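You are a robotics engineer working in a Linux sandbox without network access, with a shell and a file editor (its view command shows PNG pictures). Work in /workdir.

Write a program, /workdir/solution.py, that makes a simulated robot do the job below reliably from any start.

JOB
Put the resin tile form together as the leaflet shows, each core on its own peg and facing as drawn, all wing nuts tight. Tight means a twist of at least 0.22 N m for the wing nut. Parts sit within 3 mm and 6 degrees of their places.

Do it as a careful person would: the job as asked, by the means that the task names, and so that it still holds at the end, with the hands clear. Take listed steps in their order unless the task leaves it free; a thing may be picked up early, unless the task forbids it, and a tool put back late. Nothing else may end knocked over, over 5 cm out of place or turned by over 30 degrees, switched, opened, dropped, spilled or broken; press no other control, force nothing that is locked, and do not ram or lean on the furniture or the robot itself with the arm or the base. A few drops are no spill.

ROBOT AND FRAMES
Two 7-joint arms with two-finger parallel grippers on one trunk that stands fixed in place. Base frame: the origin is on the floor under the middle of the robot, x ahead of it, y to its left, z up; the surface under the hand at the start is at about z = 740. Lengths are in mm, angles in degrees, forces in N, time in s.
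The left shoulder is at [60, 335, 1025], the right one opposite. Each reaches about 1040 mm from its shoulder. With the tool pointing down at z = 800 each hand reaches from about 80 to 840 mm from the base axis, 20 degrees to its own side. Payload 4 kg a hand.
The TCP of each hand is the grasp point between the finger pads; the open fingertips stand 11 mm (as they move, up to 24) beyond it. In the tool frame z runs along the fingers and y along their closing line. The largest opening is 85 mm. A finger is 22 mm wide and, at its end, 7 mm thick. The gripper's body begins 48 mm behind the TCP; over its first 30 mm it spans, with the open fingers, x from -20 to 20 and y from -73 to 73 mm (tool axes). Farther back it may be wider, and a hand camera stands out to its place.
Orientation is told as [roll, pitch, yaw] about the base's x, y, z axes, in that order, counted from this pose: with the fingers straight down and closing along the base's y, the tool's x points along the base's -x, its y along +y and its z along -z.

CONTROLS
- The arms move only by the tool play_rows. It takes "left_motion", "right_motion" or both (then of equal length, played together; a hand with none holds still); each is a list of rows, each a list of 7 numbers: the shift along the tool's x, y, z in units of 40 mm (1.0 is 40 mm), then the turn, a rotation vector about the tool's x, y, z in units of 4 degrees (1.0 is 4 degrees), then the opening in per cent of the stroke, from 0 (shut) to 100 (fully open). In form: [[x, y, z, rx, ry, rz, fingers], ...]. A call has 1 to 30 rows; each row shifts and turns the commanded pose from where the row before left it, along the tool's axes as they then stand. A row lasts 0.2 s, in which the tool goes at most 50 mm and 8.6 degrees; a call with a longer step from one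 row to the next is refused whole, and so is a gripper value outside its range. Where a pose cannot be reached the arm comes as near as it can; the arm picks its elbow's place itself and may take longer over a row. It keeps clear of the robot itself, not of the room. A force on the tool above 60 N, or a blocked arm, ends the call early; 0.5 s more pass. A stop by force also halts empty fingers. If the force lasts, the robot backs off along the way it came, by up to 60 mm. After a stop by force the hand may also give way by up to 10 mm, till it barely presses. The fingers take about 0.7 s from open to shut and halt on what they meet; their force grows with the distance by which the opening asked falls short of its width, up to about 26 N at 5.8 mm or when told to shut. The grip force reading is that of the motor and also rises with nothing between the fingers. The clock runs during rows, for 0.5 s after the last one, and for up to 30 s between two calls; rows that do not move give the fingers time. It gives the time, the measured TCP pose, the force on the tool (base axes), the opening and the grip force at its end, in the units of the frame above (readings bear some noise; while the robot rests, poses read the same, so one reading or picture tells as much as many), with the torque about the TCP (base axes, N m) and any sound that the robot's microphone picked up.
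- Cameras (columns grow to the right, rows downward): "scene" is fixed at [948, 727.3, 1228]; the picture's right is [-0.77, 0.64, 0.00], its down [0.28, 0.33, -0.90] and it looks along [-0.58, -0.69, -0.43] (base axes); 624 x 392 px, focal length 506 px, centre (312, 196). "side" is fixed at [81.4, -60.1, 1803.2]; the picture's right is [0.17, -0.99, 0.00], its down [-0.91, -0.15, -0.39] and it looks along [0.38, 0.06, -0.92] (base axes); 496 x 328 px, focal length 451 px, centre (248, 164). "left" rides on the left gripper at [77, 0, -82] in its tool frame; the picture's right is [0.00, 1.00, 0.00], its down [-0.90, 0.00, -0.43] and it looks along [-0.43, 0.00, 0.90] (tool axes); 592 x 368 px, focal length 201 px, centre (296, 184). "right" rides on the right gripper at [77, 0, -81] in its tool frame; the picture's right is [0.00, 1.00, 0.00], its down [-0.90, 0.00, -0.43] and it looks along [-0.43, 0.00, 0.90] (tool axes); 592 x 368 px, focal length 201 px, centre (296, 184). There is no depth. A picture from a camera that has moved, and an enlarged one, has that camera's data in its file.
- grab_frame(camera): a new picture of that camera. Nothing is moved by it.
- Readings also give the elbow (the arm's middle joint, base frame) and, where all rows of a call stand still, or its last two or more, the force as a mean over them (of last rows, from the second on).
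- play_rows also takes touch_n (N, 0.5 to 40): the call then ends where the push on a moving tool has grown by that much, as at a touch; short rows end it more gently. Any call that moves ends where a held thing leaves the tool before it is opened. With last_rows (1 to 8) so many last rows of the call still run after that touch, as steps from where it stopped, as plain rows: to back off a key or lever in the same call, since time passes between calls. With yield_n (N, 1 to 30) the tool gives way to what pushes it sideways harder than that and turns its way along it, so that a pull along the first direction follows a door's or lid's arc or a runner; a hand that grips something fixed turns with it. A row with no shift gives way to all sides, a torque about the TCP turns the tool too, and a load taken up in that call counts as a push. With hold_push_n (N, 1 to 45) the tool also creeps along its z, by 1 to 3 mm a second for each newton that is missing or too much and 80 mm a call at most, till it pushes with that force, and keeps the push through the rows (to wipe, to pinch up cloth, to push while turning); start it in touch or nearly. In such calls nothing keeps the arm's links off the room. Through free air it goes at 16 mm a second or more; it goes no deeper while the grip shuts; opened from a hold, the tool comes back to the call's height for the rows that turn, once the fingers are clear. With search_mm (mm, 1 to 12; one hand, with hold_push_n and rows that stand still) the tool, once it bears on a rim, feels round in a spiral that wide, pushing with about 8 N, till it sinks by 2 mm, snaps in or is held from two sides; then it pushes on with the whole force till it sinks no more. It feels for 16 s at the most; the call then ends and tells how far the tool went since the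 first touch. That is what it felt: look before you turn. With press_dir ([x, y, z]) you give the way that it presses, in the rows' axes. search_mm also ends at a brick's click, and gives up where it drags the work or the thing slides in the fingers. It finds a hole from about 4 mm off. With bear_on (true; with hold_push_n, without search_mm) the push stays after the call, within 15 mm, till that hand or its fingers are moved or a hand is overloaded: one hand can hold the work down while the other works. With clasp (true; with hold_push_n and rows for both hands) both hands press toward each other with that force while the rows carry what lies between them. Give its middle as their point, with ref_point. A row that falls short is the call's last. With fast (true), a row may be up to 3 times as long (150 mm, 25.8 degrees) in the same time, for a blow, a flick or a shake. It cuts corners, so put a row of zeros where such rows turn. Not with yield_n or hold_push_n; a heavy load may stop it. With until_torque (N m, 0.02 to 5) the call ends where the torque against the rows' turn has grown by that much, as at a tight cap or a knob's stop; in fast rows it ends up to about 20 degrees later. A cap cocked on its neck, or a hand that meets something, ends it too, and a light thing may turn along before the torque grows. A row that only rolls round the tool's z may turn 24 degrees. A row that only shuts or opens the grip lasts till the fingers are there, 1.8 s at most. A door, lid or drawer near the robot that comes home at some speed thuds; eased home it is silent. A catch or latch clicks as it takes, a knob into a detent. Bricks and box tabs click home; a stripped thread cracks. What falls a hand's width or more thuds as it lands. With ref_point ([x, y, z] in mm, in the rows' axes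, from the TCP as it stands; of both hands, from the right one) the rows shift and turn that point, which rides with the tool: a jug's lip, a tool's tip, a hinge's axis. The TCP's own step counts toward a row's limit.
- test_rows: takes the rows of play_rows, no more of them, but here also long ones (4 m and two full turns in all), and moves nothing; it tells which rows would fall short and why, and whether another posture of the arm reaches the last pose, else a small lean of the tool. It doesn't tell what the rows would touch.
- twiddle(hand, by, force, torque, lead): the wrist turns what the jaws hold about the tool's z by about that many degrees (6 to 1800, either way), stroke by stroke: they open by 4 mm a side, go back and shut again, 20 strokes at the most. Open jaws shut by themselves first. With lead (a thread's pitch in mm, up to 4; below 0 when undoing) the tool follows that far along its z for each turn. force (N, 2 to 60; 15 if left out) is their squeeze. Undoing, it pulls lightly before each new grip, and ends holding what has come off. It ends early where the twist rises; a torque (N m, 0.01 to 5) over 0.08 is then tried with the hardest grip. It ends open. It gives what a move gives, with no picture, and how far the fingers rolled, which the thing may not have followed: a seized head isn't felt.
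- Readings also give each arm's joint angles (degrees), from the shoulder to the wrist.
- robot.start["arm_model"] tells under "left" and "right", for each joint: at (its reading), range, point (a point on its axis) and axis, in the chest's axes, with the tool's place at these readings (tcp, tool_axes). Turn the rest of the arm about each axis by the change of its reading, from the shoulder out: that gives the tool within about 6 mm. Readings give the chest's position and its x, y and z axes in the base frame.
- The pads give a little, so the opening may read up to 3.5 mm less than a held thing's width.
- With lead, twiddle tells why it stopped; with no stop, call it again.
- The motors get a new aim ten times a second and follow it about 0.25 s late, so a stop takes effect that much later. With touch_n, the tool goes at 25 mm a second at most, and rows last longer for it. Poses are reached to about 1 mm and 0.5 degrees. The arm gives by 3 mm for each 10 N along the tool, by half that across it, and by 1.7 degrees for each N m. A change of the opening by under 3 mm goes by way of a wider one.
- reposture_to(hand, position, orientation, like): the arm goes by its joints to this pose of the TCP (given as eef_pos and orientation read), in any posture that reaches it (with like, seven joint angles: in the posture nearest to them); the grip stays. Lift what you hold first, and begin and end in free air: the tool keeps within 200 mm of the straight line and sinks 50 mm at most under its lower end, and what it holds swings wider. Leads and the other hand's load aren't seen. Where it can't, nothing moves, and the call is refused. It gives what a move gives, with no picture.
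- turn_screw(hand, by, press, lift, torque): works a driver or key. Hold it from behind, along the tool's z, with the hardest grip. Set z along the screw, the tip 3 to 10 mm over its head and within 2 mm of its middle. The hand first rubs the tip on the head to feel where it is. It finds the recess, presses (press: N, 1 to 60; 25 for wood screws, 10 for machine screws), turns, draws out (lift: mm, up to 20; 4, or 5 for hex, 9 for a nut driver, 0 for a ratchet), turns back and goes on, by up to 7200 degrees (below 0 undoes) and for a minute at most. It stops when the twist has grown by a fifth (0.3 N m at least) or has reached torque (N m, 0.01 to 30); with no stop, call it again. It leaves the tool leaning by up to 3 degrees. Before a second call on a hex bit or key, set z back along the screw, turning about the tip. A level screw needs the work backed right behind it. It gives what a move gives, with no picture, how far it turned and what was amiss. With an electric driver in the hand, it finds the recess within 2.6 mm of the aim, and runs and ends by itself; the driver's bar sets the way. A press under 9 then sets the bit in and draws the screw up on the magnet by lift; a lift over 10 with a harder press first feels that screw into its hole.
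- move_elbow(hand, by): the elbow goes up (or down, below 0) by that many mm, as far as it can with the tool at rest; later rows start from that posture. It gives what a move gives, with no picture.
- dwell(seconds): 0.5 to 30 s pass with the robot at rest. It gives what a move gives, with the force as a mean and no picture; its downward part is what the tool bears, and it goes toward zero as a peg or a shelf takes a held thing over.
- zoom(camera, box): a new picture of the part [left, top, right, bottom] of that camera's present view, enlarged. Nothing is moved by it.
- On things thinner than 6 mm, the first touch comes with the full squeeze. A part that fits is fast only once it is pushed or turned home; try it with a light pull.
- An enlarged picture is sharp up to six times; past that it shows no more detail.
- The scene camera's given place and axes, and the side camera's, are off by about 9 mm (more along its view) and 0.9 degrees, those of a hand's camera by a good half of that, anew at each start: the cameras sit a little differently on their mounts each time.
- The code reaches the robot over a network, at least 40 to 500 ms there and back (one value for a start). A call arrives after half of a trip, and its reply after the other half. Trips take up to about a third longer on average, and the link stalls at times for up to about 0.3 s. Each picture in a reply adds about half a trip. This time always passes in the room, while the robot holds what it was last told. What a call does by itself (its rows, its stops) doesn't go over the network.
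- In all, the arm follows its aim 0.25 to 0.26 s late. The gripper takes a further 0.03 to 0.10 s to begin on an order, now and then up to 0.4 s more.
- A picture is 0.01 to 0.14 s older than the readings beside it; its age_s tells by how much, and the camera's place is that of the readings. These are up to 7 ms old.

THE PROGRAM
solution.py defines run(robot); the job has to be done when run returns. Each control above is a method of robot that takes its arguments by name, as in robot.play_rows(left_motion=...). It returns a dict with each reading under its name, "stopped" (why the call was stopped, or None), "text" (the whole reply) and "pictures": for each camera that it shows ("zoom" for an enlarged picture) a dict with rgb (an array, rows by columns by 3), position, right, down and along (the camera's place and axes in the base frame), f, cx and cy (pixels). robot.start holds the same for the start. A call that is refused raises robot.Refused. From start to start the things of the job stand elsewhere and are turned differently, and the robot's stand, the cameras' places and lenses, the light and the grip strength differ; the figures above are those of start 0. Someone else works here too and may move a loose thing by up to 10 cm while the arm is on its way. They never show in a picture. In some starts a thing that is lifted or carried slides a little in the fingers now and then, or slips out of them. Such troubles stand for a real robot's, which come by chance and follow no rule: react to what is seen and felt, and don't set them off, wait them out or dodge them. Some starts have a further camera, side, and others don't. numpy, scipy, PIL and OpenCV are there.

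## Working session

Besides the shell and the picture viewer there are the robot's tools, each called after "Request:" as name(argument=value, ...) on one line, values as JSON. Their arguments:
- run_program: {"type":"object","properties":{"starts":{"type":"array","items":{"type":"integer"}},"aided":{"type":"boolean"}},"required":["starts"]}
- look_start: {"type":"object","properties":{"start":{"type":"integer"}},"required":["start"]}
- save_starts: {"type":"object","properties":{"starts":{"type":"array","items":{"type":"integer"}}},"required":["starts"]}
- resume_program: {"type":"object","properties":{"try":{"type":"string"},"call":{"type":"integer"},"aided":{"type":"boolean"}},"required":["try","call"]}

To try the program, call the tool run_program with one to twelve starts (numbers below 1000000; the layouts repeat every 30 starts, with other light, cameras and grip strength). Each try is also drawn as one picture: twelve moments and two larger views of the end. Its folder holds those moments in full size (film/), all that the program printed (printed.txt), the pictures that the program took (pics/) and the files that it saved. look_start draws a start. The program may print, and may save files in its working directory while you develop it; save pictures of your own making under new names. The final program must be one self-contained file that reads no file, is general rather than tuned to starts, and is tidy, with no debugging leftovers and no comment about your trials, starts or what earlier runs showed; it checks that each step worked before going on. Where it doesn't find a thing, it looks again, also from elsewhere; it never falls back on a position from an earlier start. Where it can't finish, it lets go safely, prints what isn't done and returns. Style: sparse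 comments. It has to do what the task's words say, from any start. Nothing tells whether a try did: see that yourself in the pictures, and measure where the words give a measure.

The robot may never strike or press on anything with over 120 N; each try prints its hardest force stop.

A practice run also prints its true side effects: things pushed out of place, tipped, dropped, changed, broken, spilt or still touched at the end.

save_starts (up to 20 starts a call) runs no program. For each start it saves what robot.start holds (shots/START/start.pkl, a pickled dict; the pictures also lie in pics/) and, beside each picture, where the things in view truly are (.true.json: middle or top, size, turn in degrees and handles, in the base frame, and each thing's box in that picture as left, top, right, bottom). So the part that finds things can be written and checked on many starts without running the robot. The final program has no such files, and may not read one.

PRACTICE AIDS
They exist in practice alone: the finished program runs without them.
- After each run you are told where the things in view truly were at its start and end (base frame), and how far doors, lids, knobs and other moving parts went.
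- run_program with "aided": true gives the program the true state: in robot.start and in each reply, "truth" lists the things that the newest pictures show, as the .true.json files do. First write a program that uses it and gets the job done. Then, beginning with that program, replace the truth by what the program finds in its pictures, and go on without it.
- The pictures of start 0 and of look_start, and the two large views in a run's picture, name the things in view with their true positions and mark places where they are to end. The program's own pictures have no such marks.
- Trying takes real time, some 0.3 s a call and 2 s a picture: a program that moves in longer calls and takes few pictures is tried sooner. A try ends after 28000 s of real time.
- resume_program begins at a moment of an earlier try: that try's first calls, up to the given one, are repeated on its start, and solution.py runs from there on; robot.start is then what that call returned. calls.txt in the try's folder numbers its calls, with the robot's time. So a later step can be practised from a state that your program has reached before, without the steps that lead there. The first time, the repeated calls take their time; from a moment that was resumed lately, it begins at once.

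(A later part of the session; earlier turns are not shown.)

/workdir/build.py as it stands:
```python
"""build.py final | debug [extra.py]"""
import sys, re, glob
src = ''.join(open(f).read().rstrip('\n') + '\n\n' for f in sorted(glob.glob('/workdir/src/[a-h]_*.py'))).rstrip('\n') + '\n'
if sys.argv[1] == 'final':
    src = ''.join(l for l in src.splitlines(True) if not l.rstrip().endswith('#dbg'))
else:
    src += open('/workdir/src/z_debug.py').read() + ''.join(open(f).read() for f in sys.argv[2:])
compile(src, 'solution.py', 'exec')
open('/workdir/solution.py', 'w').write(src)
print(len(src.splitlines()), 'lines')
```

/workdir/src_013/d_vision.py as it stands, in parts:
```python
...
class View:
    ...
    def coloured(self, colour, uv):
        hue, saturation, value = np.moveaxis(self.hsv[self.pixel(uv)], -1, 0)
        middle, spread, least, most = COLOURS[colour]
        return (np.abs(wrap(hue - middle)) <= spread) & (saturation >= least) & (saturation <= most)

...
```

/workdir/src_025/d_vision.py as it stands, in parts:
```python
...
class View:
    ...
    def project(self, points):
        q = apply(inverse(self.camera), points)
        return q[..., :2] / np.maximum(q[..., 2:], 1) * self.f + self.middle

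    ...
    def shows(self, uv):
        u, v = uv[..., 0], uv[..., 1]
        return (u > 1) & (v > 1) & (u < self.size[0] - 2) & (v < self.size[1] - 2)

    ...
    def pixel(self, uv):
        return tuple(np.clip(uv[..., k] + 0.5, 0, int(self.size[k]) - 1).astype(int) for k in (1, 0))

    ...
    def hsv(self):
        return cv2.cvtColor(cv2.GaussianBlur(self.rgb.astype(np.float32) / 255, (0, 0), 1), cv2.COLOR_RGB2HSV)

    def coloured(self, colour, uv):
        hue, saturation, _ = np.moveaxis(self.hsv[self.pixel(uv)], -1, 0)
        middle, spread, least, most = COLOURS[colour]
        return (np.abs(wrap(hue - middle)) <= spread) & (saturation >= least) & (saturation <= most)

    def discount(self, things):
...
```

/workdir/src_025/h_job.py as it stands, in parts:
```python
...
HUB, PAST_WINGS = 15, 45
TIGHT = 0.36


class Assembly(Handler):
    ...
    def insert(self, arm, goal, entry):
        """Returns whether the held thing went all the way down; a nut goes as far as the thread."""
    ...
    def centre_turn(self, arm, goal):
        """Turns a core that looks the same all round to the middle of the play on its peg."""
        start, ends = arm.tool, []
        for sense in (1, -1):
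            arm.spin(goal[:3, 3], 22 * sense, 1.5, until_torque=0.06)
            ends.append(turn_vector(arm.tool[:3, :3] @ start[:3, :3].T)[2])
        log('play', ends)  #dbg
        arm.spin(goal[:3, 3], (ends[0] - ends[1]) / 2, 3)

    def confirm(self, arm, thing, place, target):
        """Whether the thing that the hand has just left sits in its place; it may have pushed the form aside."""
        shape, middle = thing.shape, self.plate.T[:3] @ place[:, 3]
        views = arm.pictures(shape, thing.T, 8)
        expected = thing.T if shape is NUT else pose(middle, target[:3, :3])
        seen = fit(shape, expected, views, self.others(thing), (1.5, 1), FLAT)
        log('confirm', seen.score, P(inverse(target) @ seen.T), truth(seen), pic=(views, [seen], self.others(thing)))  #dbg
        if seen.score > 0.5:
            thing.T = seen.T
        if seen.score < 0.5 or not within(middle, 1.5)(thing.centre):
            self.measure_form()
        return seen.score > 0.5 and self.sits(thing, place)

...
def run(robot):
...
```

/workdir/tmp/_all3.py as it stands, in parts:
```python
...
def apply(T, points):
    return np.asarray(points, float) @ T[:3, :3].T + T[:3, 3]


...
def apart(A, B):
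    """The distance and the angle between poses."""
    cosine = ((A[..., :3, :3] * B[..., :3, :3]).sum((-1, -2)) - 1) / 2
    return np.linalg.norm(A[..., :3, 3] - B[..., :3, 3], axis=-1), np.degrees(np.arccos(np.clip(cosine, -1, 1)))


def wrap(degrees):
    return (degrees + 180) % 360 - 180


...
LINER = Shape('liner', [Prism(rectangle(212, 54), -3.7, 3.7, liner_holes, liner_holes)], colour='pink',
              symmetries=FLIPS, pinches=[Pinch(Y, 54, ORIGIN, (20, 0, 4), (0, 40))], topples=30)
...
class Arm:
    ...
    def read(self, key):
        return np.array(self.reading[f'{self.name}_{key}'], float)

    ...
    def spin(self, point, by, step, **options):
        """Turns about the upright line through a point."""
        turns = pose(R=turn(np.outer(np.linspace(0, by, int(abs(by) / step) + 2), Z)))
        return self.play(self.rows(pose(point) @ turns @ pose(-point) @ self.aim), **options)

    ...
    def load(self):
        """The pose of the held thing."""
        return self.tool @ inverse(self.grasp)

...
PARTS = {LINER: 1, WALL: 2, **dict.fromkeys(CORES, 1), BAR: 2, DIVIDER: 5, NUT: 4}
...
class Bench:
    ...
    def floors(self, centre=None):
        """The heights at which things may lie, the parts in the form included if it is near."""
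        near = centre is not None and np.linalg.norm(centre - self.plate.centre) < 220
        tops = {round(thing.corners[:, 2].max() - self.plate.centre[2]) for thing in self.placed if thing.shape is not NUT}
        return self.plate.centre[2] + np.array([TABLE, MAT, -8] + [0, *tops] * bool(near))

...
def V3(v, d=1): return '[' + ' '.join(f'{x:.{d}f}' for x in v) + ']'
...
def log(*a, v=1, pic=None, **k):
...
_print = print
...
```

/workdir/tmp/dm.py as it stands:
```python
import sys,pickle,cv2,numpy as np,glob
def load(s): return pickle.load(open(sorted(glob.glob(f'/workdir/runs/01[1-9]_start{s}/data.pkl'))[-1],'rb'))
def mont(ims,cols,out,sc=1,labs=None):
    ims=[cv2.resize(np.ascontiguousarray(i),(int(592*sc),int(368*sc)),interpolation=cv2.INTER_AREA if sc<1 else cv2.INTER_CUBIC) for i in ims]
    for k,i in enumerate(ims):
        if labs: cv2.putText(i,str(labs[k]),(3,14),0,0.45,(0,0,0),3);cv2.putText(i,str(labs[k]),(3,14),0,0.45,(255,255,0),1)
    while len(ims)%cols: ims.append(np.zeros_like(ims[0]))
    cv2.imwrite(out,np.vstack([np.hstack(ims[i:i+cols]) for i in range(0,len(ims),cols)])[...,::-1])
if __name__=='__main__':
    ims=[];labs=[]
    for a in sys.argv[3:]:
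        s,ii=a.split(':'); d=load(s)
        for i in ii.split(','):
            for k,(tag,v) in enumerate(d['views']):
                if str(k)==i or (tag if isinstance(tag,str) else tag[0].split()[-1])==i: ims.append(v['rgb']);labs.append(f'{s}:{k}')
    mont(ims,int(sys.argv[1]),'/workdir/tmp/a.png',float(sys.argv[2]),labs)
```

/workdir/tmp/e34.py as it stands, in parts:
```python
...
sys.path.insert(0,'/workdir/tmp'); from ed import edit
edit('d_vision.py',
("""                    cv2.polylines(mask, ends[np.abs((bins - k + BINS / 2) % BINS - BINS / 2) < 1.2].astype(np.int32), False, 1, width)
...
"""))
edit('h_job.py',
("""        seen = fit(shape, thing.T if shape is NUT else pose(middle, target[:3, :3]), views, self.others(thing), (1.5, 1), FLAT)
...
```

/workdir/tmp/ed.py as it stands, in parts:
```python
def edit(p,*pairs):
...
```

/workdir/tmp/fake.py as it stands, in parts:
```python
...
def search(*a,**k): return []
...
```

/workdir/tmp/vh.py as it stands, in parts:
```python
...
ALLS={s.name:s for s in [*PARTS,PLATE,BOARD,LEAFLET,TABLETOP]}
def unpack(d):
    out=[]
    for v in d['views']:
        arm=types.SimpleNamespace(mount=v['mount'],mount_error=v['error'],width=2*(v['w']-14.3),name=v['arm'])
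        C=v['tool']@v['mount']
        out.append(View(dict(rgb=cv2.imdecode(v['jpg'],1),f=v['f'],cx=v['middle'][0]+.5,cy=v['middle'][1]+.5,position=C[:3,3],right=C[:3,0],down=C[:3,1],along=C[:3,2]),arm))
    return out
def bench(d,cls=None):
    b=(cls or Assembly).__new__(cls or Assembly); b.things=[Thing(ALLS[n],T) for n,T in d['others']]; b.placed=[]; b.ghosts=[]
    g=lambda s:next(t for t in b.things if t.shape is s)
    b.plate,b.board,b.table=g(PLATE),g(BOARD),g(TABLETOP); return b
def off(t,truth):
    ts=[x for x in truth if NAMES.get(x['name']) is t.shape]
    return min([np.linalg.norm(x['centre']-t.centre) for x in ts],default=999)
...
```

View /workdir/tmp/v.jpg

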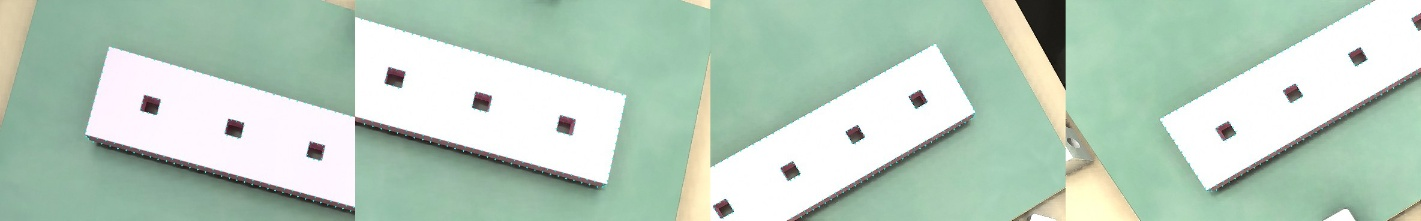

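```bash
cd /workdir; cat > tmp/e35.py <<'E'
import sys
sys.path.insert(0,'/workdir/tmp'); from ed import edit
edit('d_vision.py', ("hue, saturation, _ = ", "hue, saturation, value = "),
("        return (np.abs(wrap(hue - middle)) <= spread) & (saturation >= least) & (saturation <= most)\n",
"""        washed_out = (least < 0.1) & (saturation < 0.1) & (value > 0.97)
        return washed_out | (np.abs(wrap(hue - middle)) <= spread) & (saturation >= least) & (saturation <= most)
"""))
edit('h_job.py', ("TIGHT = 0.36\n", "PEG_PLAY = 22\nTIGHT = 0.47  # N m; a noisy reading ends the turn early, so this lies well above the 0.22 asked for\n"),
(("        start, ends = arm.tool, []", "    def confirm("), '''        for sense in (1, -1) * 3:
            start = arm.tool
            arm.spin(goal[:3, 3], PEG_PLAY * sense, 1.5, until_torque=0.06)
            swept = apart(start, arm.tool)[1]
            log('play', sense, swept)  #dbg
            if swept > PEG_PLAY - 3:
                break
        arm.spin(goal[:3, 3], -sense * swept / 2, 3)

'''))
E
python tmp/e35.py; python build.py debug; nproc
cat > tmp/dbg11.py <<'E'
exec(open('/workdir/tmp/vh.py').read())
import multiprocessing as mp
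def tint(run):
    out=[]
    for l in open(run+'/log.txt'):
        if ' located ' in l and 'NOT' not in l and '#' in l and ('core' in l or 'liner' in l or 'wall' in l or 'divider' in l):
            p=f"{run}/d{int(l.split('#')[-1]):03d}.pkl"
            if not os.path.exists(p): continue
            d=pickle.load(open(p,'rb')); s=ALLS[d['things'][0][0]]; T=d['things'][0][1]; c=[]; h=[]
            for v in unpack(d):
                uv=v.project(apply(T,s.inside)); uv=uv[v.shows(uv)]; c+=list(v.coloured(s.colour,uv)); h+=list(v.hsv[v.pixel(uv)])
            if c: out.append((s.name,np.mean(c),run[-12:],p[-7:-4],np.median(np.array(h)[~np.array(c)],0) if not all(c) else None))
    return out
View.edges=(np.zeros((1,2)),)
R=[x for r in sorted(glob.glob('/workdir/runs/02[0236]_*')) for x in tint(r)]
for s in PARTS:
    q=sorted((r for r in R if r[0]==s.name),key=lambda r:r[1])
    if q: _print(s.name,len(q),[(round(float(r[1]),2),r[2][-6:],r[3],V3(r[4],2)) for r in q[:4] if r[1]<0.7])
E
time timeout 500 python tmp/dbg11.py
```

```text
2189 lines
2
liner 66 [(0.25, 'art167', '004', '[276.80 0.11 0.98]'), (0.5, 'art130', '004', '[266.88 0.12 0.94]')]
wall 138 []
red core 91 []
green core 93 [(0.25, 'art145', '055', '[127.20 0.30 0.89]'), (0.41, 'tart93', '051', '[92.44 0.37 0.71]'), (0.41, 'tart99', '063', '[119.69 0.28 0.59]'), (0.5, 'tart95', '060', '[124.82 0.26 0.87]')]
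yellow core 63 [(0.62, 'tart91', '082', '[59.91 0.26 1.00]'), (0.62, 'art104', '084', '[60.42 0.36 0.97]'), (0.62, 'art107', '077', '[59.83 0.30 1.00]'), (0.62, 'art117', '094', '[60.05 0.30 1.00]')]
blue core 69 [(0.62, 'art119', '111', '[228.43 0.20 0.49]'), (0.69, 'art124', '080', '[221.60 0.23 0.70]')]
divider 290 [(0.62, 'tart93', '030', '[32.56 0.39 0.26]'), (0.62, 'tart93', '034', '[31.82 0.40 0.21]'), (0.62, 'tart93', '038', '[33.72 0.35 0.19]'), (0.62, 'tart96', '018', '[36.37 0.34 0.22]')]
real	0m16.024s
user	0m12.215s
sys	0m2.342s
```

```bash
cd /workdir; cat > tmp/dbg12.py <<'E'
exec(open('/workdir/tmp/vh.py').read())
KEEP=False
for p in sorted(glob.glob('/workdir/runs/026_*/scan003.pkl'))+sorted(glob.glob('/workdir/runs/024_*/scan003.pkl'))[:3]:
    d=pickle.load(open(p,'rb')); b=bench(d); views=unpack(d)
    c=search(LINER,views,b.on_table,b.floors(),b.things,6,0.5,10); c.sort(key=lambda f:-f.evidence*f.score**2)
    _print(p[-24:-12],[(round(float(f.score),2),round(off(f,d['truth']))) for f in c[:4]],flush=True)
E
time timeout 280 python tmp/dbg12.py; timeout 200 python tmp/fake.py 2 | tail -2
```

```text
026_start157 [(0.77, 1), (0.49, 50), (0.48, 50), (0.33, 100)]
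026_start161 [(0.7, 1), (0.43, 49), (0.4, 51), (0.36, 272)]
026_start164 [(0.66, 1), (0.36, 51), (0.32, 49), (0.31, 121)]
026_start165 [(0.4, 1), (0.26, 50), (0.14, 75), (0.16, 100)]
026_start166 [(0.67, 0), (0.39, 50), (0.37, 50), (0.27, 100)]
026_start167 [(0.53, 1), (0.29, 50), (0.26, 131), (0.22, 112)]
026_start171 [(0.73, 1), (0.46, 51), (0.41, 49), (0.35, 101)]
026_start172 [(0.73, 1), (0.42, 50), (0.4, 50), (0.09, 74)]
/024_start10 [(0.79, 1), (0.4, 51), (0.38, 50), (0.39, 419)]
024_start118 [(0.55, 1), (0.35, 50), (0.32, 50), (0.17, 77)]
/024_start28 [(0.7, 1), (0.41, 50), (0.41, 50), (0.33, 73)]
The form is put together and the wing nuts are tight.
sim 993 real 25
real	0m32.594s
user	0m32.371s
sys	0m0.535s
```

```bash
cd /workdir && python build.py final && md5sum solution.py && rm -rf src_027 && cp -r src src_027 && cp solution.py tmp/final_027.py && wc solution.py && python -c "import ast;ast.parse(open('solution.py').read())" && grep -n "dbg\|truth\|open(" solution.py | head; diff tmp/final_025.py solution.py
```

```text
2058 lines
6ae66fe7d33cdd9d78a3b364c43f7e5b  solution.py
  2058  12544 104499 solution.py
700c700
<         hue, saturation, _ = np.moveaxis(self.hsv[self.pixel(uv)], -1, 0)
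---
>         hue, saturation, value = np.moveaxis(self.hsv[self.pixel(uv)], -1, 0)
702c702,703
<         return (np.abs(wrap(hue - middle)) <= spread) & (saturation >= least) & (saturation <= most)
---
>         washed_out = (least < 0.1) & (saturation < 0.1) & (value > 0.97)
>         return washed_out | (np.abs(wrap(hue - middle)) <= spread) & (saturation >= least) & (saturation <= most)
1822c1823,1824
< TIGHT = 0.36
---
> PEG_PLAY = 22
> TIGHT = 0.47  # N m; a noisy reading ends the turn early, so this lies well above the 0.22 asked for
1885,1889c1887,1893
<         start, ends = arm.tool, []
<         for sense in (1, -1):
<             arm.spin(goal[:3, 3], 22 * sense, 1.5, until_torque=0.06)
<             ends.append(turn_vector(arm.tool[:3, :3] @ start[:3, :3].T)[2])
<         arm.spin(goal[:3, 3], (ends[0] - ends[1]) / 2, 3)
---
>         for sense in (1, -1) * 3:
>             start = arm.tool
>             arm.spin(goal[:3, 3], PEG_PLAY * sense, 1.5, until_torque=0.06)
>             swept = apart(start, arm.tool)[1]
>             if swept > PEG_PLAY - 3:
>                 break
>         arm.spin(goal[:3, 3], -sense * swept / 2, 3)
```

Request:
run_program(starts=[181,184,186,187,188,190,191,192,199,203,206,209], aided=false)

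```text
start 181: the program ran to its end; ended at 1778 s after 1090 calls; force stops 0; side effects: none; picture: runs/027_start181/film.png
truly, at the start (base frame, mm): floor liner middle [592.0, 365.0, 766.0], turned 0.0 degrees; grooved wall middle [644.0, 527.0, 757.0], turned 170.0 degrees; clamp bar middle [464.0, 133.0, 760.0], turned -109.0 degrees; grooved wall middle [705.0, 298.0, 772.0], turned -7.0 degrees; clamp bar middle [695.0, 242.0, 760.0], turned 99.0 degrees; divider middle [687.0, -155.0, 768.0], turned -90.0 degrees; divider middle [687.0, -197.0, 768.0], turned -90.0 degrees; divider middle [687.0, -239.0, 768.0], turned -90.0 degrees; divider middle [687.0, -281.0, 768.0], turned -90.0 degrees; divider middle [687.0, -323.0, 768.0], turned -90.0 degrees; red triangle core middle [449.0, -96.0, 775.0], turned -122.0 degrees; green round core middle [493.0, -144.0, 775.0], turned -156.0 degrees; yellow diamond core middle [418.0, -394.0, 760.0], turned -61.0 degrees; blue cross core middle [436.0, -259.0, 775.0], turned -147.0 degrees; wing nut middle [495.0, -415.0, 749.0], turned -95.0 degrees; wing nut middle [618.0, -239.0, 764.0], turned -155.0 degrees
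truly, at the end (base frame, mm): floor liner middle [611.0, 49.0, 774.0], turned -90.0 degrees; grooved wall middle [575.0, 49.0, 787.0], turned -90.0 degrees; clamp bar middle [611.0, -68.0, 809.0], turned 90.0 degrees; grooved wall middle [648.0, 49.0, 787.0], turned 90.0 degrees; clamp bar middle [612.0, 167.0, 809.0], turned 91.0 degrees; divider middle [612.0, 148.0, 791.0], turned -90.0 degrees; divider middle [610.0, 98.0, 791.0], turned -90.0 degrees; divider middle [611.0, 48.0, 791.0], turned -90.0 degrees; divider middle [612.0, -2.0, 791.0], turned -90.0 degrees; divider middle [612.0, -52.0, 791.0], turned -90.0 degrees; red triangle core middle [611.0, 121.0, 798.0], turned -90.0 degrees; green round core middle [612.0, 74.0, 798.0], turned -4.0 degrees; yellow diamond core middle [612.0, 25.0, 798.0], turned 1.0 degrees; blue cross core middle [611.0, -26.0, 798.0], turned 0.0 degrees; wing nut middle [575.0, -67.0, 823.0], turned -144.0 degrees; wing nut middle [648.0, 166.0, 823.0], turned 19.0 degrees
divider: stopped in row 5 (right hand): the held thing left the tool; the commanded pose is now the measured one; trying again
green core: stopped in row 9 (left hand): the held thing left the tool; the commanded pose is now the measured one; trying again
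wing nut: stopped in row 16 (right hand): the held thing left the tool; the commanded pose is now the measured one; trying again
The form is put together and the wing nuts are tight.

start 184: the program ran to its end; ended at 1690 s after 1018 calls; force stops 0; side effects: none; picture: runs/027_start184/film.png
truly, at the start (base frame, mm): floor liner middle [492.0, 315.0, 766.0], turned 0.0 degrees; grooved wall middle [492.0, 195.0, 772.0], turned 0.0 degrees; clamp bar middle [478.0, 455.0, 754.0], turned -14.0 degrees; grooved wall middle [492.0, 247.0, 772.0], turned 0.0 degrees; clamp bar middle [668.0, 335.0, 745.0], turned 5.0 degrees; divider middle [587.0, -205.0, 768.0], turned -90.0 degrees; divider middle [587.0, -247.0, 768.0], turned -90.0 degrees; divider middle [587.0, -289.0, 768.0], turned -90.0 degrees; divider middle [587.0, -331.0, 768.0], turned -90.0 degrees; divider middle [587.0, -373.0, 768.0], turned -90.0 degrees; red triangle core middle [600.0, -131.0, 775.0], turned 165.0 degrees; green round core middle [681.0, -460.0, 753.0], turned -179.0 degrees; yellow diamond core middle [315.0, -385.0, 760.0], turned 58.0 degrees; blue cross core middle [355.0, -479.0, 760.0], turned -174.0 degrees; wing nut middle [471.0, -271.0, 764.0], turned 155.0 degrees; wing nut middle [602.0, -53.0, 764.0], turned 126.0 degrees
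truly, at the end (base frame, mm): floor liner middle [511.0, -1.0, 774.0], turned -90.0 degrees; grooved wall middle [547.0, -1.0, 787.0], turned 90.0 degrees; clamp bar middle [510.0, -119.0, 809.0], turned 90.0 degrees; grooved wall middle [475.0, -2.0, 787.0], turned -90.0 degrees; clamp bar middle [510.0, 115.0, 809.0], turned 90.0 degrees; divider middle [510.0, 98.0, 791.0], turned -89.0 degrees; divider middle [510.0, 49.0, 791.0], turned -89.0 degrees; divider middle [511.0, -2.0, 791.0], turned -90.0 degrees; divider middle [510.0, -52.0, 791.0], turned -90.0 degrees; divider middle [511.0, -102.0, 791.0], turned -89.0 degrees; red triangle core middle [510.0, 71.0, 798.0], turned -90.0 degrees; green round core middle [511.0, 24.0, 798.0], turned -88.0 degrees; yellow diamond core middle [511.0, -25.0, 798.0], turned 180.0 degrees; blue cross core middle [510.0, -76.0, 798.0], turned 91.0 degrees; wing nut middle [475.0, 116.0, 823.0], turned -15.0 degrees; wing nut middle [547.0, 116.0, 823.0], turned -81.0 degrees
The form is put together and the wing nuts are tight.

start 186: the program ran to its end; ended at 1858 s after 1144 calls; force stops 0; side effects: none; picture: runs/027_start186/film.png
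truly, at the start (base frame, mm): floor liner middle [492.0, 265.0, 766.0], turned 0.0 degrees; grooved wall middle [492.0, 145.0, 772.0], turned 0.0 degrees; clamp bar middle [664.0, 246.0, 757.0], turned -138.0 degrees; grooved wall middle [383.0, -82.0, 772.0], turned 100.0 degrees; clamp bar middle [586.0, 426.0, 745.0], turned -115.0 degrees; divider middle [587.0, -255.0, 768.0], turned -90.0 degrees; divider middle [587.0, -297.0, 768.0], turned -90.0 degrees; divider middle [587.0, -339.0, 768.0], turned -90.0 degrees; divider middle [587.0, -381.0, 768.0], turned -90.0 degrees; divider middle [587.0, -423.0, 768.0], turned -90.0 degrees; red triangle core middle [685.0, -436.0, 760.0], turned 68.0 degrees; green round core middle [360.0, -259.0, 775.0], turned 145.0 degrees; yellow diamond core middle [568.0, -521.0, 760.0], turned 28.0 degrees; blue cross core middle [516.0, -433.0, 775.0], turned -66.0 degrees; wing nut middle [355.0, -530.0, 749.0], turned 131.0 degrees; wing nut middle [372.0, -329.0, 764.0], turned -166.0 degrees
truly, at the end (base frame, mm): floor liner middle [511.0, -50.0, 774.0], turned 90.0 degrees; grooved wall middle [475.0, -49.0, 787.0], turned -90.0 degrees; clamp bar middle [511.0, 68.0, 809.0], turned -90.0 degrees; grooved wall middle [548.0, -49.0, 787.0], turned 90.0 degrees; clamp bar middle [511.0, -168.0, 809.0], turned 90.0 degrees; divider middle [510.0, 50.0, 791.0], turned 90.0 degrees; divider middle [510.0, 0.0, 791.0], turned 90.0 degrees; divider middle [513.0, -50.0, 791.0], turned -90.0 degrees; divider middle [511.0, -100.0, 791.0], turned -90.0 degrees; divider middle [513.0, -149.0, 791.0], turned -89.0 degrees; red triangle core middle [511.0, 22.0, 798.0], turned -90.0 degrees; green round core middle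 [511.0, -26.0, 798.0], turned 1.0 degrees; yellow diamond core middle [511.0, -75.0, 798.0], turned 90.0 degrees; blue cross core middle [511.0, -125.0, 798.0], turned -90.0 degrees; wing nut middle [475.0, -167.0, 823.0], turned -176.0 degrees; wing nut middle [548.0, 67.0, 823.0], turned 45.0 degrees
liner: stopped in row 12 (left hand): the held thing left the tool; the commanded pose is now the measured one; trying again
green core: stopped in row 13 (right hand): the held thing left the tool; the commanded pose is now the measured one; trying again
wing nut: it seems to have been moved; trying again
The form is put together and the wing nuts are tight.

start 187: the program ran to its end; ended at 1695 s after 1025 calls; force stops 0; side effects: none; picture: runs/027_start187/film.png
truly, at the start (base frame, mm): floor liner middle [492.0, 315.0, 766.0], turned 0.0 degrees; grooved wall middle [540.0, 182.0, 772.0], turned -5.0 degrees; clamp bar middle [676.0, 318.0, 753.0], turned -20.0 degrees; grooved wall middle [556.0, 453.0, 757.0], turned 167.0 degrees; clamp bar middle [342.0, 313.0, 760.0], turned -178.0 degrees; divider middle [587.0, -205.0, 768.0], turned -90.0 degrees; divider middle [587.0, -247.0, 768.0], turned -90.0 degrees; divider middle [587.0, -289.0, 768.0], turned -90.0 degrees; divider middle [587.0, -331.0, 768.0], turned -90.0 degrees; divider middle [587.0, -373.0, 768.0], turned -90.0 degrees; red triangle core middle [417.0, -454.0, 760.0], turned -119.0 degrees; green round core middle [668.0, 25.0, 760.0], turned -160.0 degrees; yellow diamond core middle [354.0, -433.0, 760.0], turned 39.0 degrees; blue cross core middle [440.0, -239.0, 775.0], turned -32.0 degrees; wing nut middle [516.0, -258.0, 764.0], turned -3.0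 degrees; wing nut middle [635.0, -154.0, 764.0], turned -170.0 degrees
truly, at the end (base frame, mm): floor liner middle [512.0, 0.0, 774.0], turned -90.0 degrees; grooved wall middle [549.0, -1.0, 787.0], turned 90.0 degrees; clamp bar middle [513.0, 118.0, 809.0], turned 90.0 degrees; grooved wall middle [475.0, 1.0, 787.0], turned -90.0 degrees; clamp bar middle [510.0, -117.0, 809.0], turned 90.0 degrees; divider middle [513.0, 101.0, 791.0], turned 89.0 degrees; divider middle [512.0, 51.0, 791.0], turned 89.0 degrees; divider middle [510.0, 0.0, 791.0], turned -92.0 degrees; divider middle [511.0, -49.0, 791.0], turned 89.0 degrees; divider middle [513.0, -100.0, 791.0], turned -91.0 degrees; red triangle core middle [513.0, 73.0, 798.0], turned -91.0 degrees; green round core middle [512.0, 25.0, 798.0], turned 90.0 degrees; yellow diamond core middle [511.0, -24.0, 798.0], turned 179.0 degrees; blue cross core middle [512.0, -74.0, 798.0], turned 0.0 degrees; wing nut middle [477.0, 118.0, 823.0], turned -168.0 degrees; wing nut middle [549.0, 117.0, 823.0], turned -17.0 degrees
green core: it seems to have been moved; trying again
The form is put together and the wing nuts are tight.

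start 188: the program ran to its end; ended at 1854 s after 1143 calls; force stops 0; side effects: none; picture: runs/027_start188/film.png
truly, at the start (base frame, mm): floor liner middle [542.0, 365.0, 766.0], turned 0.0 degrees; grooved wall middle [542.0, 245.0, 772.0], turned 0.0 degrees; clamp bar middle [437.0, 514.0, 745.0], turned 75.0 degrees; grooved wall middle [542.0, 297.0, 772.0], turned 0.0 degrees; clamp bar middle [535.0, 455.0, 760.0], turned -23.0 degrees; divider middle [637.0, -155.0, 768.0], turned -90.0 degrees; divider middle [637.0, -197.0, 768.0], turned -90.0 degrees; divider middle [637.0, -239.0, 768.0], turned -90.0 degrees; divider middle [637.0, -281.0, 768.0], turned -90.0 degrees; divider middle [637.0, -323.0, 768.0], turned -90.0 degrees; red triangle core middle [658.0, -15.0, 775.0], turned -157.0 degrees; green round core middle [407.0, 50.0, 775.0], turned -170.0 degrees; yellow diamond core middle [671.0, -401.0, 760.0], turned -159.0 degrees; blue cross core middle [376.0, -400.0, 760.0], turned 120.0 degrees; wing nut middle [719.0, -358.0, 746.0], turned -112.0 degrees; wing nut middle [411.0, -201.0, 764.0], turned 149.0 degrees
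truly, at the end (base frame, mm): floor liner middle [561.0, 51.0, 774.0], turned -90.0 degrees; grooved wall middle [598.0, 50.0, 787.0], turned 90.0 degrees; clamp bar middle [560.0, -65.0, 809.0], turned -90.0 degrees; grooved wall middle [524.0, 51.0, 787.0], turned -90.0 degrees; clamp bar middle [561.0, 169.0, 809.0], turned 90.0 degrees; divider middle [562.0, 151.0, 791.0], turned -90.0 degrees; divider middle [561.0, 101.0, 791.0], turned 90.0 degrees; divider middle [560.0, 51.0, 791.0], turned 90.0 degrees; divider middle [562.0, 0.0, 791.0], turned -90.0 degrees; divider middle [560.0, -50.0, 791.0], turned 90.0 degrees; red triangle core middle [562.0, 124.0, 798.0], turned -90.0 degrees; green round core middle [561.0, 76.0, 798.0], turned -88.0 degrees; yellow diamond core middle [562.0, 26.0, 798.0], turned 90.0 degrees; blue cross core middle [561.0, -23.0, 798.0], turned 179.0 degrees; wing nut middle [525.0, -66.0, 823.0], turned 72.0 degrees; wing nut middle [597.0, 168.0, 823.0], turned -50.0 degrees
clamp bar: it seems to have been moved; trying again
clamp bar: a clamp bar is not where it was; trying again
wing nut: the fingers did not close on it; trying again
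The form is put together and the wing nuts are tight.

start 190: the program ran to its end; ended at 2259 s after 1330 calls; force stops 0; side effects: none; picture: runs/027_start190/film.png
truly, at the start (base frame, mm): floor liner middle [492.0, 365.0, 766.0], turned 0.0 degrees; grooved wall middle [338.0, -7.0, 772.0], turned -77.0 degrees; clamp bar middle [511.0, 489.0, 756.0], turned -146.0 degrees; grooved wall middle [664.0, 123.0, 757.0], turned -92.0 degrees; clamp bar middle [678.0, 360.0, 755.0], turned -70.0 degrees; divider middle [587.0, -155.0, 768.0], turned -90.0 degrees; divider middle [587.0, -197.0, 768.0], turned -90.0 degrees; divider middle [587.0, -239.0, 768.0], turned -90.0 degrees; divider middle [587.0, -281.0, 768.0], turned -90.0 degrees; divider middle [587.0, -323.0, 768.0], turned -90.0 degrees; red triangle core middle [449.0, -352.0, 775.0], turned 9.0 degrees; green round core middle [519.0, -400.0, 760.0], turned 144.0 degrees; yellow diamond core middle [356.0, -233.0, 775.0], turned 33.0 degrees; blue cross core middle [694.0, -250.0, 754.0], turned 179.0 degrees; wing nut middle [677.0, -91.0, 746.0], turned 80.0 degrees; wing nut middle [339.0, -278.0, 764.0], turned -163.0 degrees
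truly, at the end (base frame, mm): floor liner middle [513.0, 50.0, 774.0], turned -90.0 degrees; grooved wall middle [477.0, 50.0, 787.0], turned -90.0 degrees; clamp bar middle [512.0, -67.0, 809.0], turned -90.0 degrees; grooved wall middle [549.0, 50.0, 787.0], turned 90.0 degrees; clamp bar middle [513.0, 165.0, 809.0], turned -90.0 degrees; divider middle [513.0, 149.0, 791.0], turned -90.0 degrees; divider middle [512.0, 99.0, 791.0], turned -90.0 degrees; divider middle [514.0, 49.0, 791.0], turned -90.0 degrees; divider middle [513.0, -1.0, 791.0], turned -90.0 degrees; divider middle [514.0, -50.0, 791.0], turned -90.0 degrees; red triangle core middle [513.0, 121.0, 798.0], turned -90.0 degrees; green round core middle [512.0, 74.0, 798.0], turned -178.0 degrees; yellow diamond core middle [512.0, 23.0, 798.0], turned 90.0 degrees; blue cross core middle [512.0, -27.0, 798.0], turned 90.0 degrees; wing nut middle [549.0, 166.0, 823.0], turned -36.0 degrees; wing nut middle [549.0, -68.0, 823.0], turned 48.0 degrees
liner: stopped in row 6 (left hand): the held thing left the tool; the commanded pose is now the measured one; trying again
blue core: stopped in row 15 (right hand): the held thing left the tool; the commanded pose is now the measured one; trying again
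wing nut: the fingers did not close on it; trying again
wing nut: stopped in row 9 (right hand): the held thing left the tool; the commanded pose is now the measured one; trying again
The form is put together and the wing nuts are tight.

start 191: the program ran to its end; ended at 2915 s after 1511 calls; force stops 0; side effects: none; picture: runs/027_start191/film.png
truly, at the start (base frame, mm): floor liner middle [592.0, 265.0, 766.0], turned 0.0 degrees; grooved wall middle [499.0, -16.0, 772.0], turned -87.0 degrees; clamp bar middle [639.0, 396.0, 755.0], turned 179.0 degrees; grooved wall middle [777.0, 95.0, 748.0], turned -92.0 degrees; clamp bar middle [506.0, 416.0, 745.0], turned 135.0 degrees; divider middle [687.0, -255.0, 768.0], turned -90.0 degrees; divider middle [687.0, -297.0, 768.0], turned -90.0 degrees; divider middle [687.0, -339.0, 768.0], turned -90.0 degrees; divider middle [687.0, -381.0, 768.0], turned -90.0 degrees; divider middle [687.0, -423.0, 768.0], turned -90.0 degrees; red triangle core middle [491.0, -194.0, 775.0], turned 45.0 degrees; green round core middle [561.0, -342.0, 775.0], turned 81.0 degrees; yellow diamond core middle [726.0, -500.0, 751.0], turned 178.0 degrees; blue cross core middle [790.0, -153.0, 755.0], turned 110.0 degrees; wing nut middle [647.0, -515.0, 749.0], turned -128.0 degrees; wing nut middle [764.0, -303.0, 749.0], turned 53.0 degrees
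truly, at the end (base frame, mm): floor liner middle [611.0, -50.0, 774.0], turned -90.0 degrees; grooved wall middle [647.0, -49.0, 787.0], turned 90.0 degrees; clamp bar middle [611.0, 67.0, 809.0], turned 90.0 degrees; grooved wall middle [574.0, -51.0, 787.0], turned 90.0 degrees; clamp bar middle [610.0, -166.0, 809.0], turned -90.0 degrees; divider middle [610.0, 50.0, 791.0], turned 90.0 degrees; divider middle [609.0, 0.0, 791.0], turned 90.0 degrees; divider middle [610.0, -50.0, 791.0], turned -90.0 degrees; divider middle [610.0, -100.0, 791.0], turned -90.0 degrees; divider middle [611.0, -150.0, 791.0], turned -89.0 degrees; red triangle core middle [610.0, 23.0, 798.0], turned -90.0 degrees; green round core middle [610.0, -26.0, 798.0], turned 1.0 degrees; yellow diamond core middle [610.0, -75.0, 798.0], turned 0.0 degrees; blue cross core middle [610.0, -126.0, 798.0], turned -180.0 degrees; wing nut middle [575.0, -167.0, 823.0], turned 161.0 degrees; wing nut middle [647.0, 67.0, 823.0], turned 136.0 degrees
wall: the fingers are empty; trying again
wall: stopped in row 1 (right hand): the held thing left the tool; the commanded pose is now the measured one; trying again
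divider: stopped in row 25 (right hand): the held thing left the tool; the commanded pose is now the measured one; trying again
divider: stopped in row 16 (right hand): the held thing left the tool; the commanded pose is now the measured one; trying again
yellow core: stopped in row 13 (right hand): the held thing left the tool; the commanded pose is now the measured one; trying again
The form is put together and the wing nuts are tight.

start 192: the program ran to its end; ended at 1865 s after 1121 calls; force stops 0; side effects: none; picture: runs/027_start192/film.png
truly, at the start (base frame, mm): floor liner middle [542.0, 315.0, 766.0], turned 0.0 degrees; grooved wall middle [736.0, 186.0, 756.0], turned 99.0 degrees; clamp bar middle [445.0, 462.0, 745.0], turned -108.0 degrees; grooved wall middle [540.0, 247.0, 772.0], turned 0.0 degrees; clamp bar middle [679.0, 405.0, 760.0], turned -59.0 degrees; divider middle [637.0, -205.0, 768.0], turned -90.0 degrees; divider middle [637.0, -247.0, 768.0], turned -90.0 degrees; divider middle [637.0, -289.0, 768.0], turned -90.0 degrees; divider middle [637.0, -331.0, 768.0], turned -90.0 degrees; divider middle [637.0, -373.0, 768.0], turned -90.0 degrees; red triangle core middle [403.0, -275.0, 775.0], turned 49.0 degrees; green round core middle [721.0, -321.0, 760.0], turned 112.0 degrees; yellow diamond core middle [435.0, -490.0, 760.0], turned 110.0 degrees; blue cross core middle [502.0, -483.0, 760.0], turned -103.0 degrees; wing nut middle [441.0, -50.0, 764.0], turned -21.0 degrees; wing nut middle [694.0, -139.0, 764.0], turned -4.0 degrees
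truly, at the end (base frame, mm): floor liner middle [561.0, 0.0, 774.0], turned -90.0 degrees; grooved wall middle [597.0, -1.0, 787.0], turned 90.0 degrees; clamp bar middle [561.0, -117.0, 809.0], turned -90.0 degrees; grooved wall middle [525.0, -1.0, 787.0], turned -90.0 degrees; clamp bar middle [562.0, 115.0, 809.0], turned -90.0 degrees; divider middle [562.0, 99.0, 791.0], turned -90.0 degrees; divider middle [561.0, 49.0, 791.0], turned -90.0 degrees; divider middle [561.0, -1.0, 791.0], turned -90.0 degrees; divider middle [561.0, -52.0, 791.0], turned -90.0 degrees; divider middle [561.0, -101.0, 791.0], turned -90.0 degrees; red triangle core middle [561.0, 71.0, 798.0], turned -90.0 degrees; green round core middle [561.0, 25.0, 798.0], turned 91.0 degrees; yellow diamond core middle [561.0, -26.0, 798.0], turned 90.0 degrees; blue cross core middle [562.0, -76.0, 798.0], turned 0.0 degrees; wing nut middle [598.0, 116.0, 823.0], turned -117.0 degrees; wing nut middle [526.0, 116.0, 823.0], turned 38.0 degrees
green core: stopped in row 19 (right hand): the held thing left the tool; the commanded pose is now the measured one; trying again
green core: stopped in row 12 (right hand): the held thing left the tool; the commanded pose is now the measured one; trying again
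clamp bar: it seems to have been moved; trying again
The form is put together and the wing nuts are tight.

start 199: the program ran to its end; ended at 1815 s after 1097 calls; force stops 0; side effects: none; picture: runs/027_start199/film.png
truly, at the start (base frame, mm): floor liner middle [492.0, 415.0, 766.0], turned 0.0 degrees; grooved wall middle [492.0, 295.0, 772.0], turned 0.0 degrees; clamp bar middle [370.0, 553.0, 753.0], turned 59.0 degrees; grooved wall middle [512.0, 328.0, 772.0], turned 179.0 degrees; clamp bar middle [612.0, 533.0, 756.0], turned -119.0 degrees; divider middle [587.0, -105.0, 768.0], turned -90.0 degrees; divider middle [587.0, -147.0, 768.0], turned -90.0 degrees; divider middle [587.0, -189.0, 768.0], turned -90.0 degrees; divider middle [587.0, -231.0, 768.0], turned -90.0 degrees; divider middle [587.0, -273.0, 768.0], turned -90.0 degrees; red triangle core middle [690.0, -309.0, 752.0], turned -179.0 degrees; green round core middle [313.0, 111.0, 760.0], turned -26.0 degrees; yellow diamond core middle [369.0, -187.0, 775.0], turned 42.0 degrees; blue cross core middle [349.0, -43.0, 775.0], turned -148.0 degrees; wing nut middle [414.0, 169.0, 764.0], turned -36.0 degrees; wing nut middle [380.0, -370.0, 749.0], turned -16.0 degrees
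truly, at the end (base frame, mm): floor liner middle [512.0, 101.0, 774.0], turned -90.0 degrees; grooved wall middle [549.0, 100.0, 787.0], turned 90.0 degrees; clamp bar middle [512.0, -16.0, 809.0], turned 89.0 degrees; grooved wall middle [476.0, 100.0, 787.0], turned -90.0 degrees; clamp bar middle [512.0, 219.0, 809.0], turned 90.0 degrees; divider middle [514.0, 201.0, 791.0], turned -90.0 degrees; divider middle [514.0, 151.0, 791.0], turned -90.0 degrees; divider middle [514.0, 101.0, 791.0], turned -90.0 degrees; divider middle [514.0, 50.0, 791.0], turned -90.0 degrees; divider middle [513.0, 1.0, 791.0], turned 90.0 degrees; red triangle core middle [511.0, 173.0, 798.0], turned -90.0 degrees; green round core middle [512.0, 126.0, 798.0], turned -88.0 degrees; yellow diamond core middle [513.0, 76.0, 798.0], turned -180.0 degrees; blue cross core middle [512.0, 26.0, 798.0], turned 178.0 degrees; wing nut middle [548.0, 218.0, 823.0], turned 33.0 degrees; wing nut middle [476.0, -16.0, 823.0], turned -133.0 degrees
The form is put together and the wing nuts are tight.

start 203: the program ran to its end; ended at 2201 s after 1199 calls; force stops 0; side effects: none; picture: runs/027_start203/film.png
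truly, at the start (base frame, mm): floor liner middle [492.0, 415.0, 766.0], turned 0.0 degrees; grooved wall middle [642.0, 136.0, 772.0], turned -100.0 degrees; clamp bar middle [389.0, 168.0, 760.0], turned -151.0 degrees; grooved wall middle [551.0, 576.0, 757.0], turned 167.0 degrees; clamp bar middle [624.0, 330.0, 760.0], turned 89.0 degrees; divider middle [587.0, -105.0, 768.0], turned -90.0 degrees; divider middle [587.0, -147.0, 768.0], turned -90.0 degrees; divider middle [587.0, -189.0, 768.0], turned -90.0 degrees; divider middle [587.0, -231.0, 768.0], turned -90.0 degrees; divider middle [587.0, -273.0, 768.0], turned -90.0 degrees; red triangle core middle [311.0, -95.0, 760.0], turned -117.0 degrees; green round core middle [365.0, -62.0, 775.0], turned 0.0 degrees; yellow diamond core middle [682.0, -229.0, 760.0], turned -169.0 degrees; blue cross core middle [524.0, -234.0, 775.0], turned -161.0 degrees; wing nut middle [448.0, -97.0, 764.0], turned 4.0 degrees; wing nut middle [334.0, -199.0, 764.0], turned -155.0 degrees
truly, at the end (base frame, mm): floor liner middle [510.0, 102.0, 774.0], turned -90.0 degrees; grooved wall middle [547.0, 102.0, 787.0], turned 90.0 degrees; clamp bar middle [511.0, 217.0, 809.0], turned -90.0 degrees; grooved wall middle [474.0, 102.0, 787.0], turned -90.0 degrees; clamp bar middle [511.0, -16.0, 809.0], turned -90.0 degrees; divider middle [511.0, 202.0, 791.0], turned -90.0 degrees; divider middle [511.0, 152.0, 791.0], turned 90.0 degrees; divider middle [511.0, 102.0, 791.0], turned 90.0 degrees; divider middle [511.0, 52.0, 791.0], turned -89.0 degrees; divider middle [509.0, 2.0, 791.0], turned -89.0 degrees; red triangle core middle [510.0, 174.0, 798.0], turned -90.0 degrees; green round core middle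 [510.0, 127.0, 798.0], turned 1.0 degrees; yellow diamond core middle [511.0, 77.0, 798.0], turned 90.0 degrees; blue cross core middle [511.0, 27.0, 798.0], turned 180.0 degrees; wing nut middle [547.0, 218.0, 823.0], turned -101.0 degrees; wing nut middle [547.0, -16.0, 823.0], turned 69.0 degrees
liner: stopped in row 10 (left hand): the held thing left the tool; the commanded pose is now the measured one; trying again
blue core: stopped in row 15 (right hand): the held thing left the tool; the commanded pose is now the measured one; trying again
wing nut: it seems to have been moved; trying again
wing nut: stopped in row 14 (left hand): the held thing left the tool; the commanded pose is now the measured one; trying again
The form is put together and the wing nuts are tight.

start 206: the program ran to its end; ended at 2186 s after 1221 calls; force stops 0; side effects: none; picture: runs/027_start206/film.png
truly, at the start (base frame, mm): floor liner middle [542.0, 265.0, 766.0], turned 0.0 degrees; grooved wall middle [396.0, 87.0, 772.0], turned 87.0 degrees; clamp bar middle [572.0, 207.0, 760.0], turned -95.0 degrees; grooved wall middle [608.0, 400.0, 757.0], turned 174.0 degrees; clamp bar middle [576.0, 160.0, 760.0], turned -100.0 degrees; divider middle [637.0, -255.0, 768.0], turned -90.0 degrees; divider middle [637.0, -297.0, 768.0], turned -90.0 degrees; divider middle [637.0, -339.0, 768.0], turned -90.0 degrees; divider middle [637.0, -381.0, 768.0], turned -90.0 degrees; divider middle [637.0, -423.0, 768.0], turned -90.0 degrees; red triangle core middle [394.0, -236.0, 775.0], turned 137.0 degrees; green round core middle [455.0, -402.0, 775.0], turned 16.0 degrees; yellow diamond core middle [714.0, -409.0, 760.0], turned 130.0 degrees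; blue cross core middle [682.0, -189.0, 775.0], turned -3.0 degrees; wing nut middle [419.0, -286.0, 764.0], turned 163.0 degrees; wing nut middle [411.0, -498.0, 749.0], turned 47.0 degrees
truly, at the end (base frame, mm): floor liner middle [562.0, -48.0, 774.0], turned -90.0 degrees; grooved wall middle [599.0, -48.0, 787.0], turned 90.0 degrees; clamp bar middle [563.0, -165.0, 809.0], turned 90.0 degrees; grooved wall middle [525.0, -49.0, 787.0], turned -90.0 degrees; clamp bar middle [561.0, 68.0, 809.0], turned -90.0 degrees; divider middle [562.0, 51.0, 791.0], turned -89.0 degrees; divider middle [562.0, 1.0, 791.0], turned 91.0 degrees; divider middle [562.0, -49.0, 791.0], turned -89.0 degrees; divider middle [562.0, -98.0, 791.0], turned -89.0 degrees; divider middle [562.0, -148.0, 791.0], turned -89.0 degrees; red triangle core middle [562.0, 24.0, 798.0], turned -91.0 degrees; green round core middle [562.0, -23.0, 798.0], turned -179.0 degrees; yellow diamond core middle [561.0, -74.0, 798.0], turned 90.0 degrees; blue cross core middle [562.0, -123.0, 798.0], turned -180.0 degrees; wing nut middle [598.0, 68.0, 823.0], turned -167.0 degrees; wing nut middle [526.0, -166.0, 823.0], turned 100.0 degrees
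wing nut: it seems to have been moved; trying again
wing nut: the fingers did not close on it; trying again
The form is put together and the wing nuts are tight.

start 209: the program ran to its end; ended at 2344 s after 1266 calls; force stops 0; side effects: none; picture: runs/027_start209/film.png
truly, at the start (base frame, mm): floor liner middle [592.0, 415.0, 766.0], turned 0.0 degrees; grooved wall middle [593.0, 336.0, 772.0], turned 14.0 degrees; clamp bar middle [522.0, 488.0, 760.0], turned -90.0 degrees; grooved wall middle [532.0, 565.0, 757.0], turned 166.0 degrees; clamp bar middle [764.0, 417.0, 755.0], turned -160.0 degrees; divider middle [687.0, -105.0, 768.0], turned -90.0 degrees; divider middle [687.0, -147.0, 768.0], turned -90.0 degrees; divider middle [687.0, -189.0, 768.0], turned -90.0 degrees; divider middle [687.0, -231.0, 768.0], turned -90.0 degrees; divider middle [687.0, -273.0, 768.0], turned -90.0 degrees; red triangle core middle [436.0, -67.0, 775.0], turned 152.0 degrees; green round core middle [712.0, -368.0, 760.0], turned -163.0 degrees; yellow diamond core middle [575.0, -123.0, 775.0], turned 7.0 degrees; blue cross core middle [551.0, -370.0, 760.0], turned -55.0 degrees; wing nut middle [604.0, -224.0, 764.0], turned -44.0 degrees; wing nut middle [734.0, 73.0, 764.0], turned -54.0 degrees
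truly, at the end (base frame, mm): floor liner middle [611.0, 100.0, 774.0], turned -90.0 degrees; grooved wall middle [647.0, 98.0, 787.0], turned 90.0 degrees; clamp bar middle [610.0, -17.0, 809.0], turned -90.0 degrees; grooved wall middle [575.0, 99.0, 787.0], turned -90.0 degrees; clamp bar middle [611.0, 217.0, 809.0], turned 90.0 degrees; divider middle [610.0, 199.0, 791.0], turned 89.0 degrees; divider middle [610.0, 149.0, 791.0], turned -91.0 degrees; divider middle [610.0, 99.0, 791.0], turned -91.0 degrees; divider middle [609.0, 49.0, 791.0], turned -91.0 degrees; divider middle [611.0, -2.0, 791.0], turned -91.0 degrees; red triangle core middle [612.0, 171.0, 798.0], turned -90.0 degrees; green round core middle [611.0, 125.0, 798.0], turned 3.0 degrees; yellow diamond core middle [611.0, 75.0, 798.0], turned 0.0 degrees; blue cross core middle [610.0, 24.0, 798.0], turned 180.0 degrees; wing nut middle [647.0, -18.0, 823.0], turned 165.0 degrees; wing nut middle [648.0, 216.0, 823.0], turned 53.0 degrees
blue core: it seems to have been moved; trying again
The form is put together and the wing nuts are tight.
```

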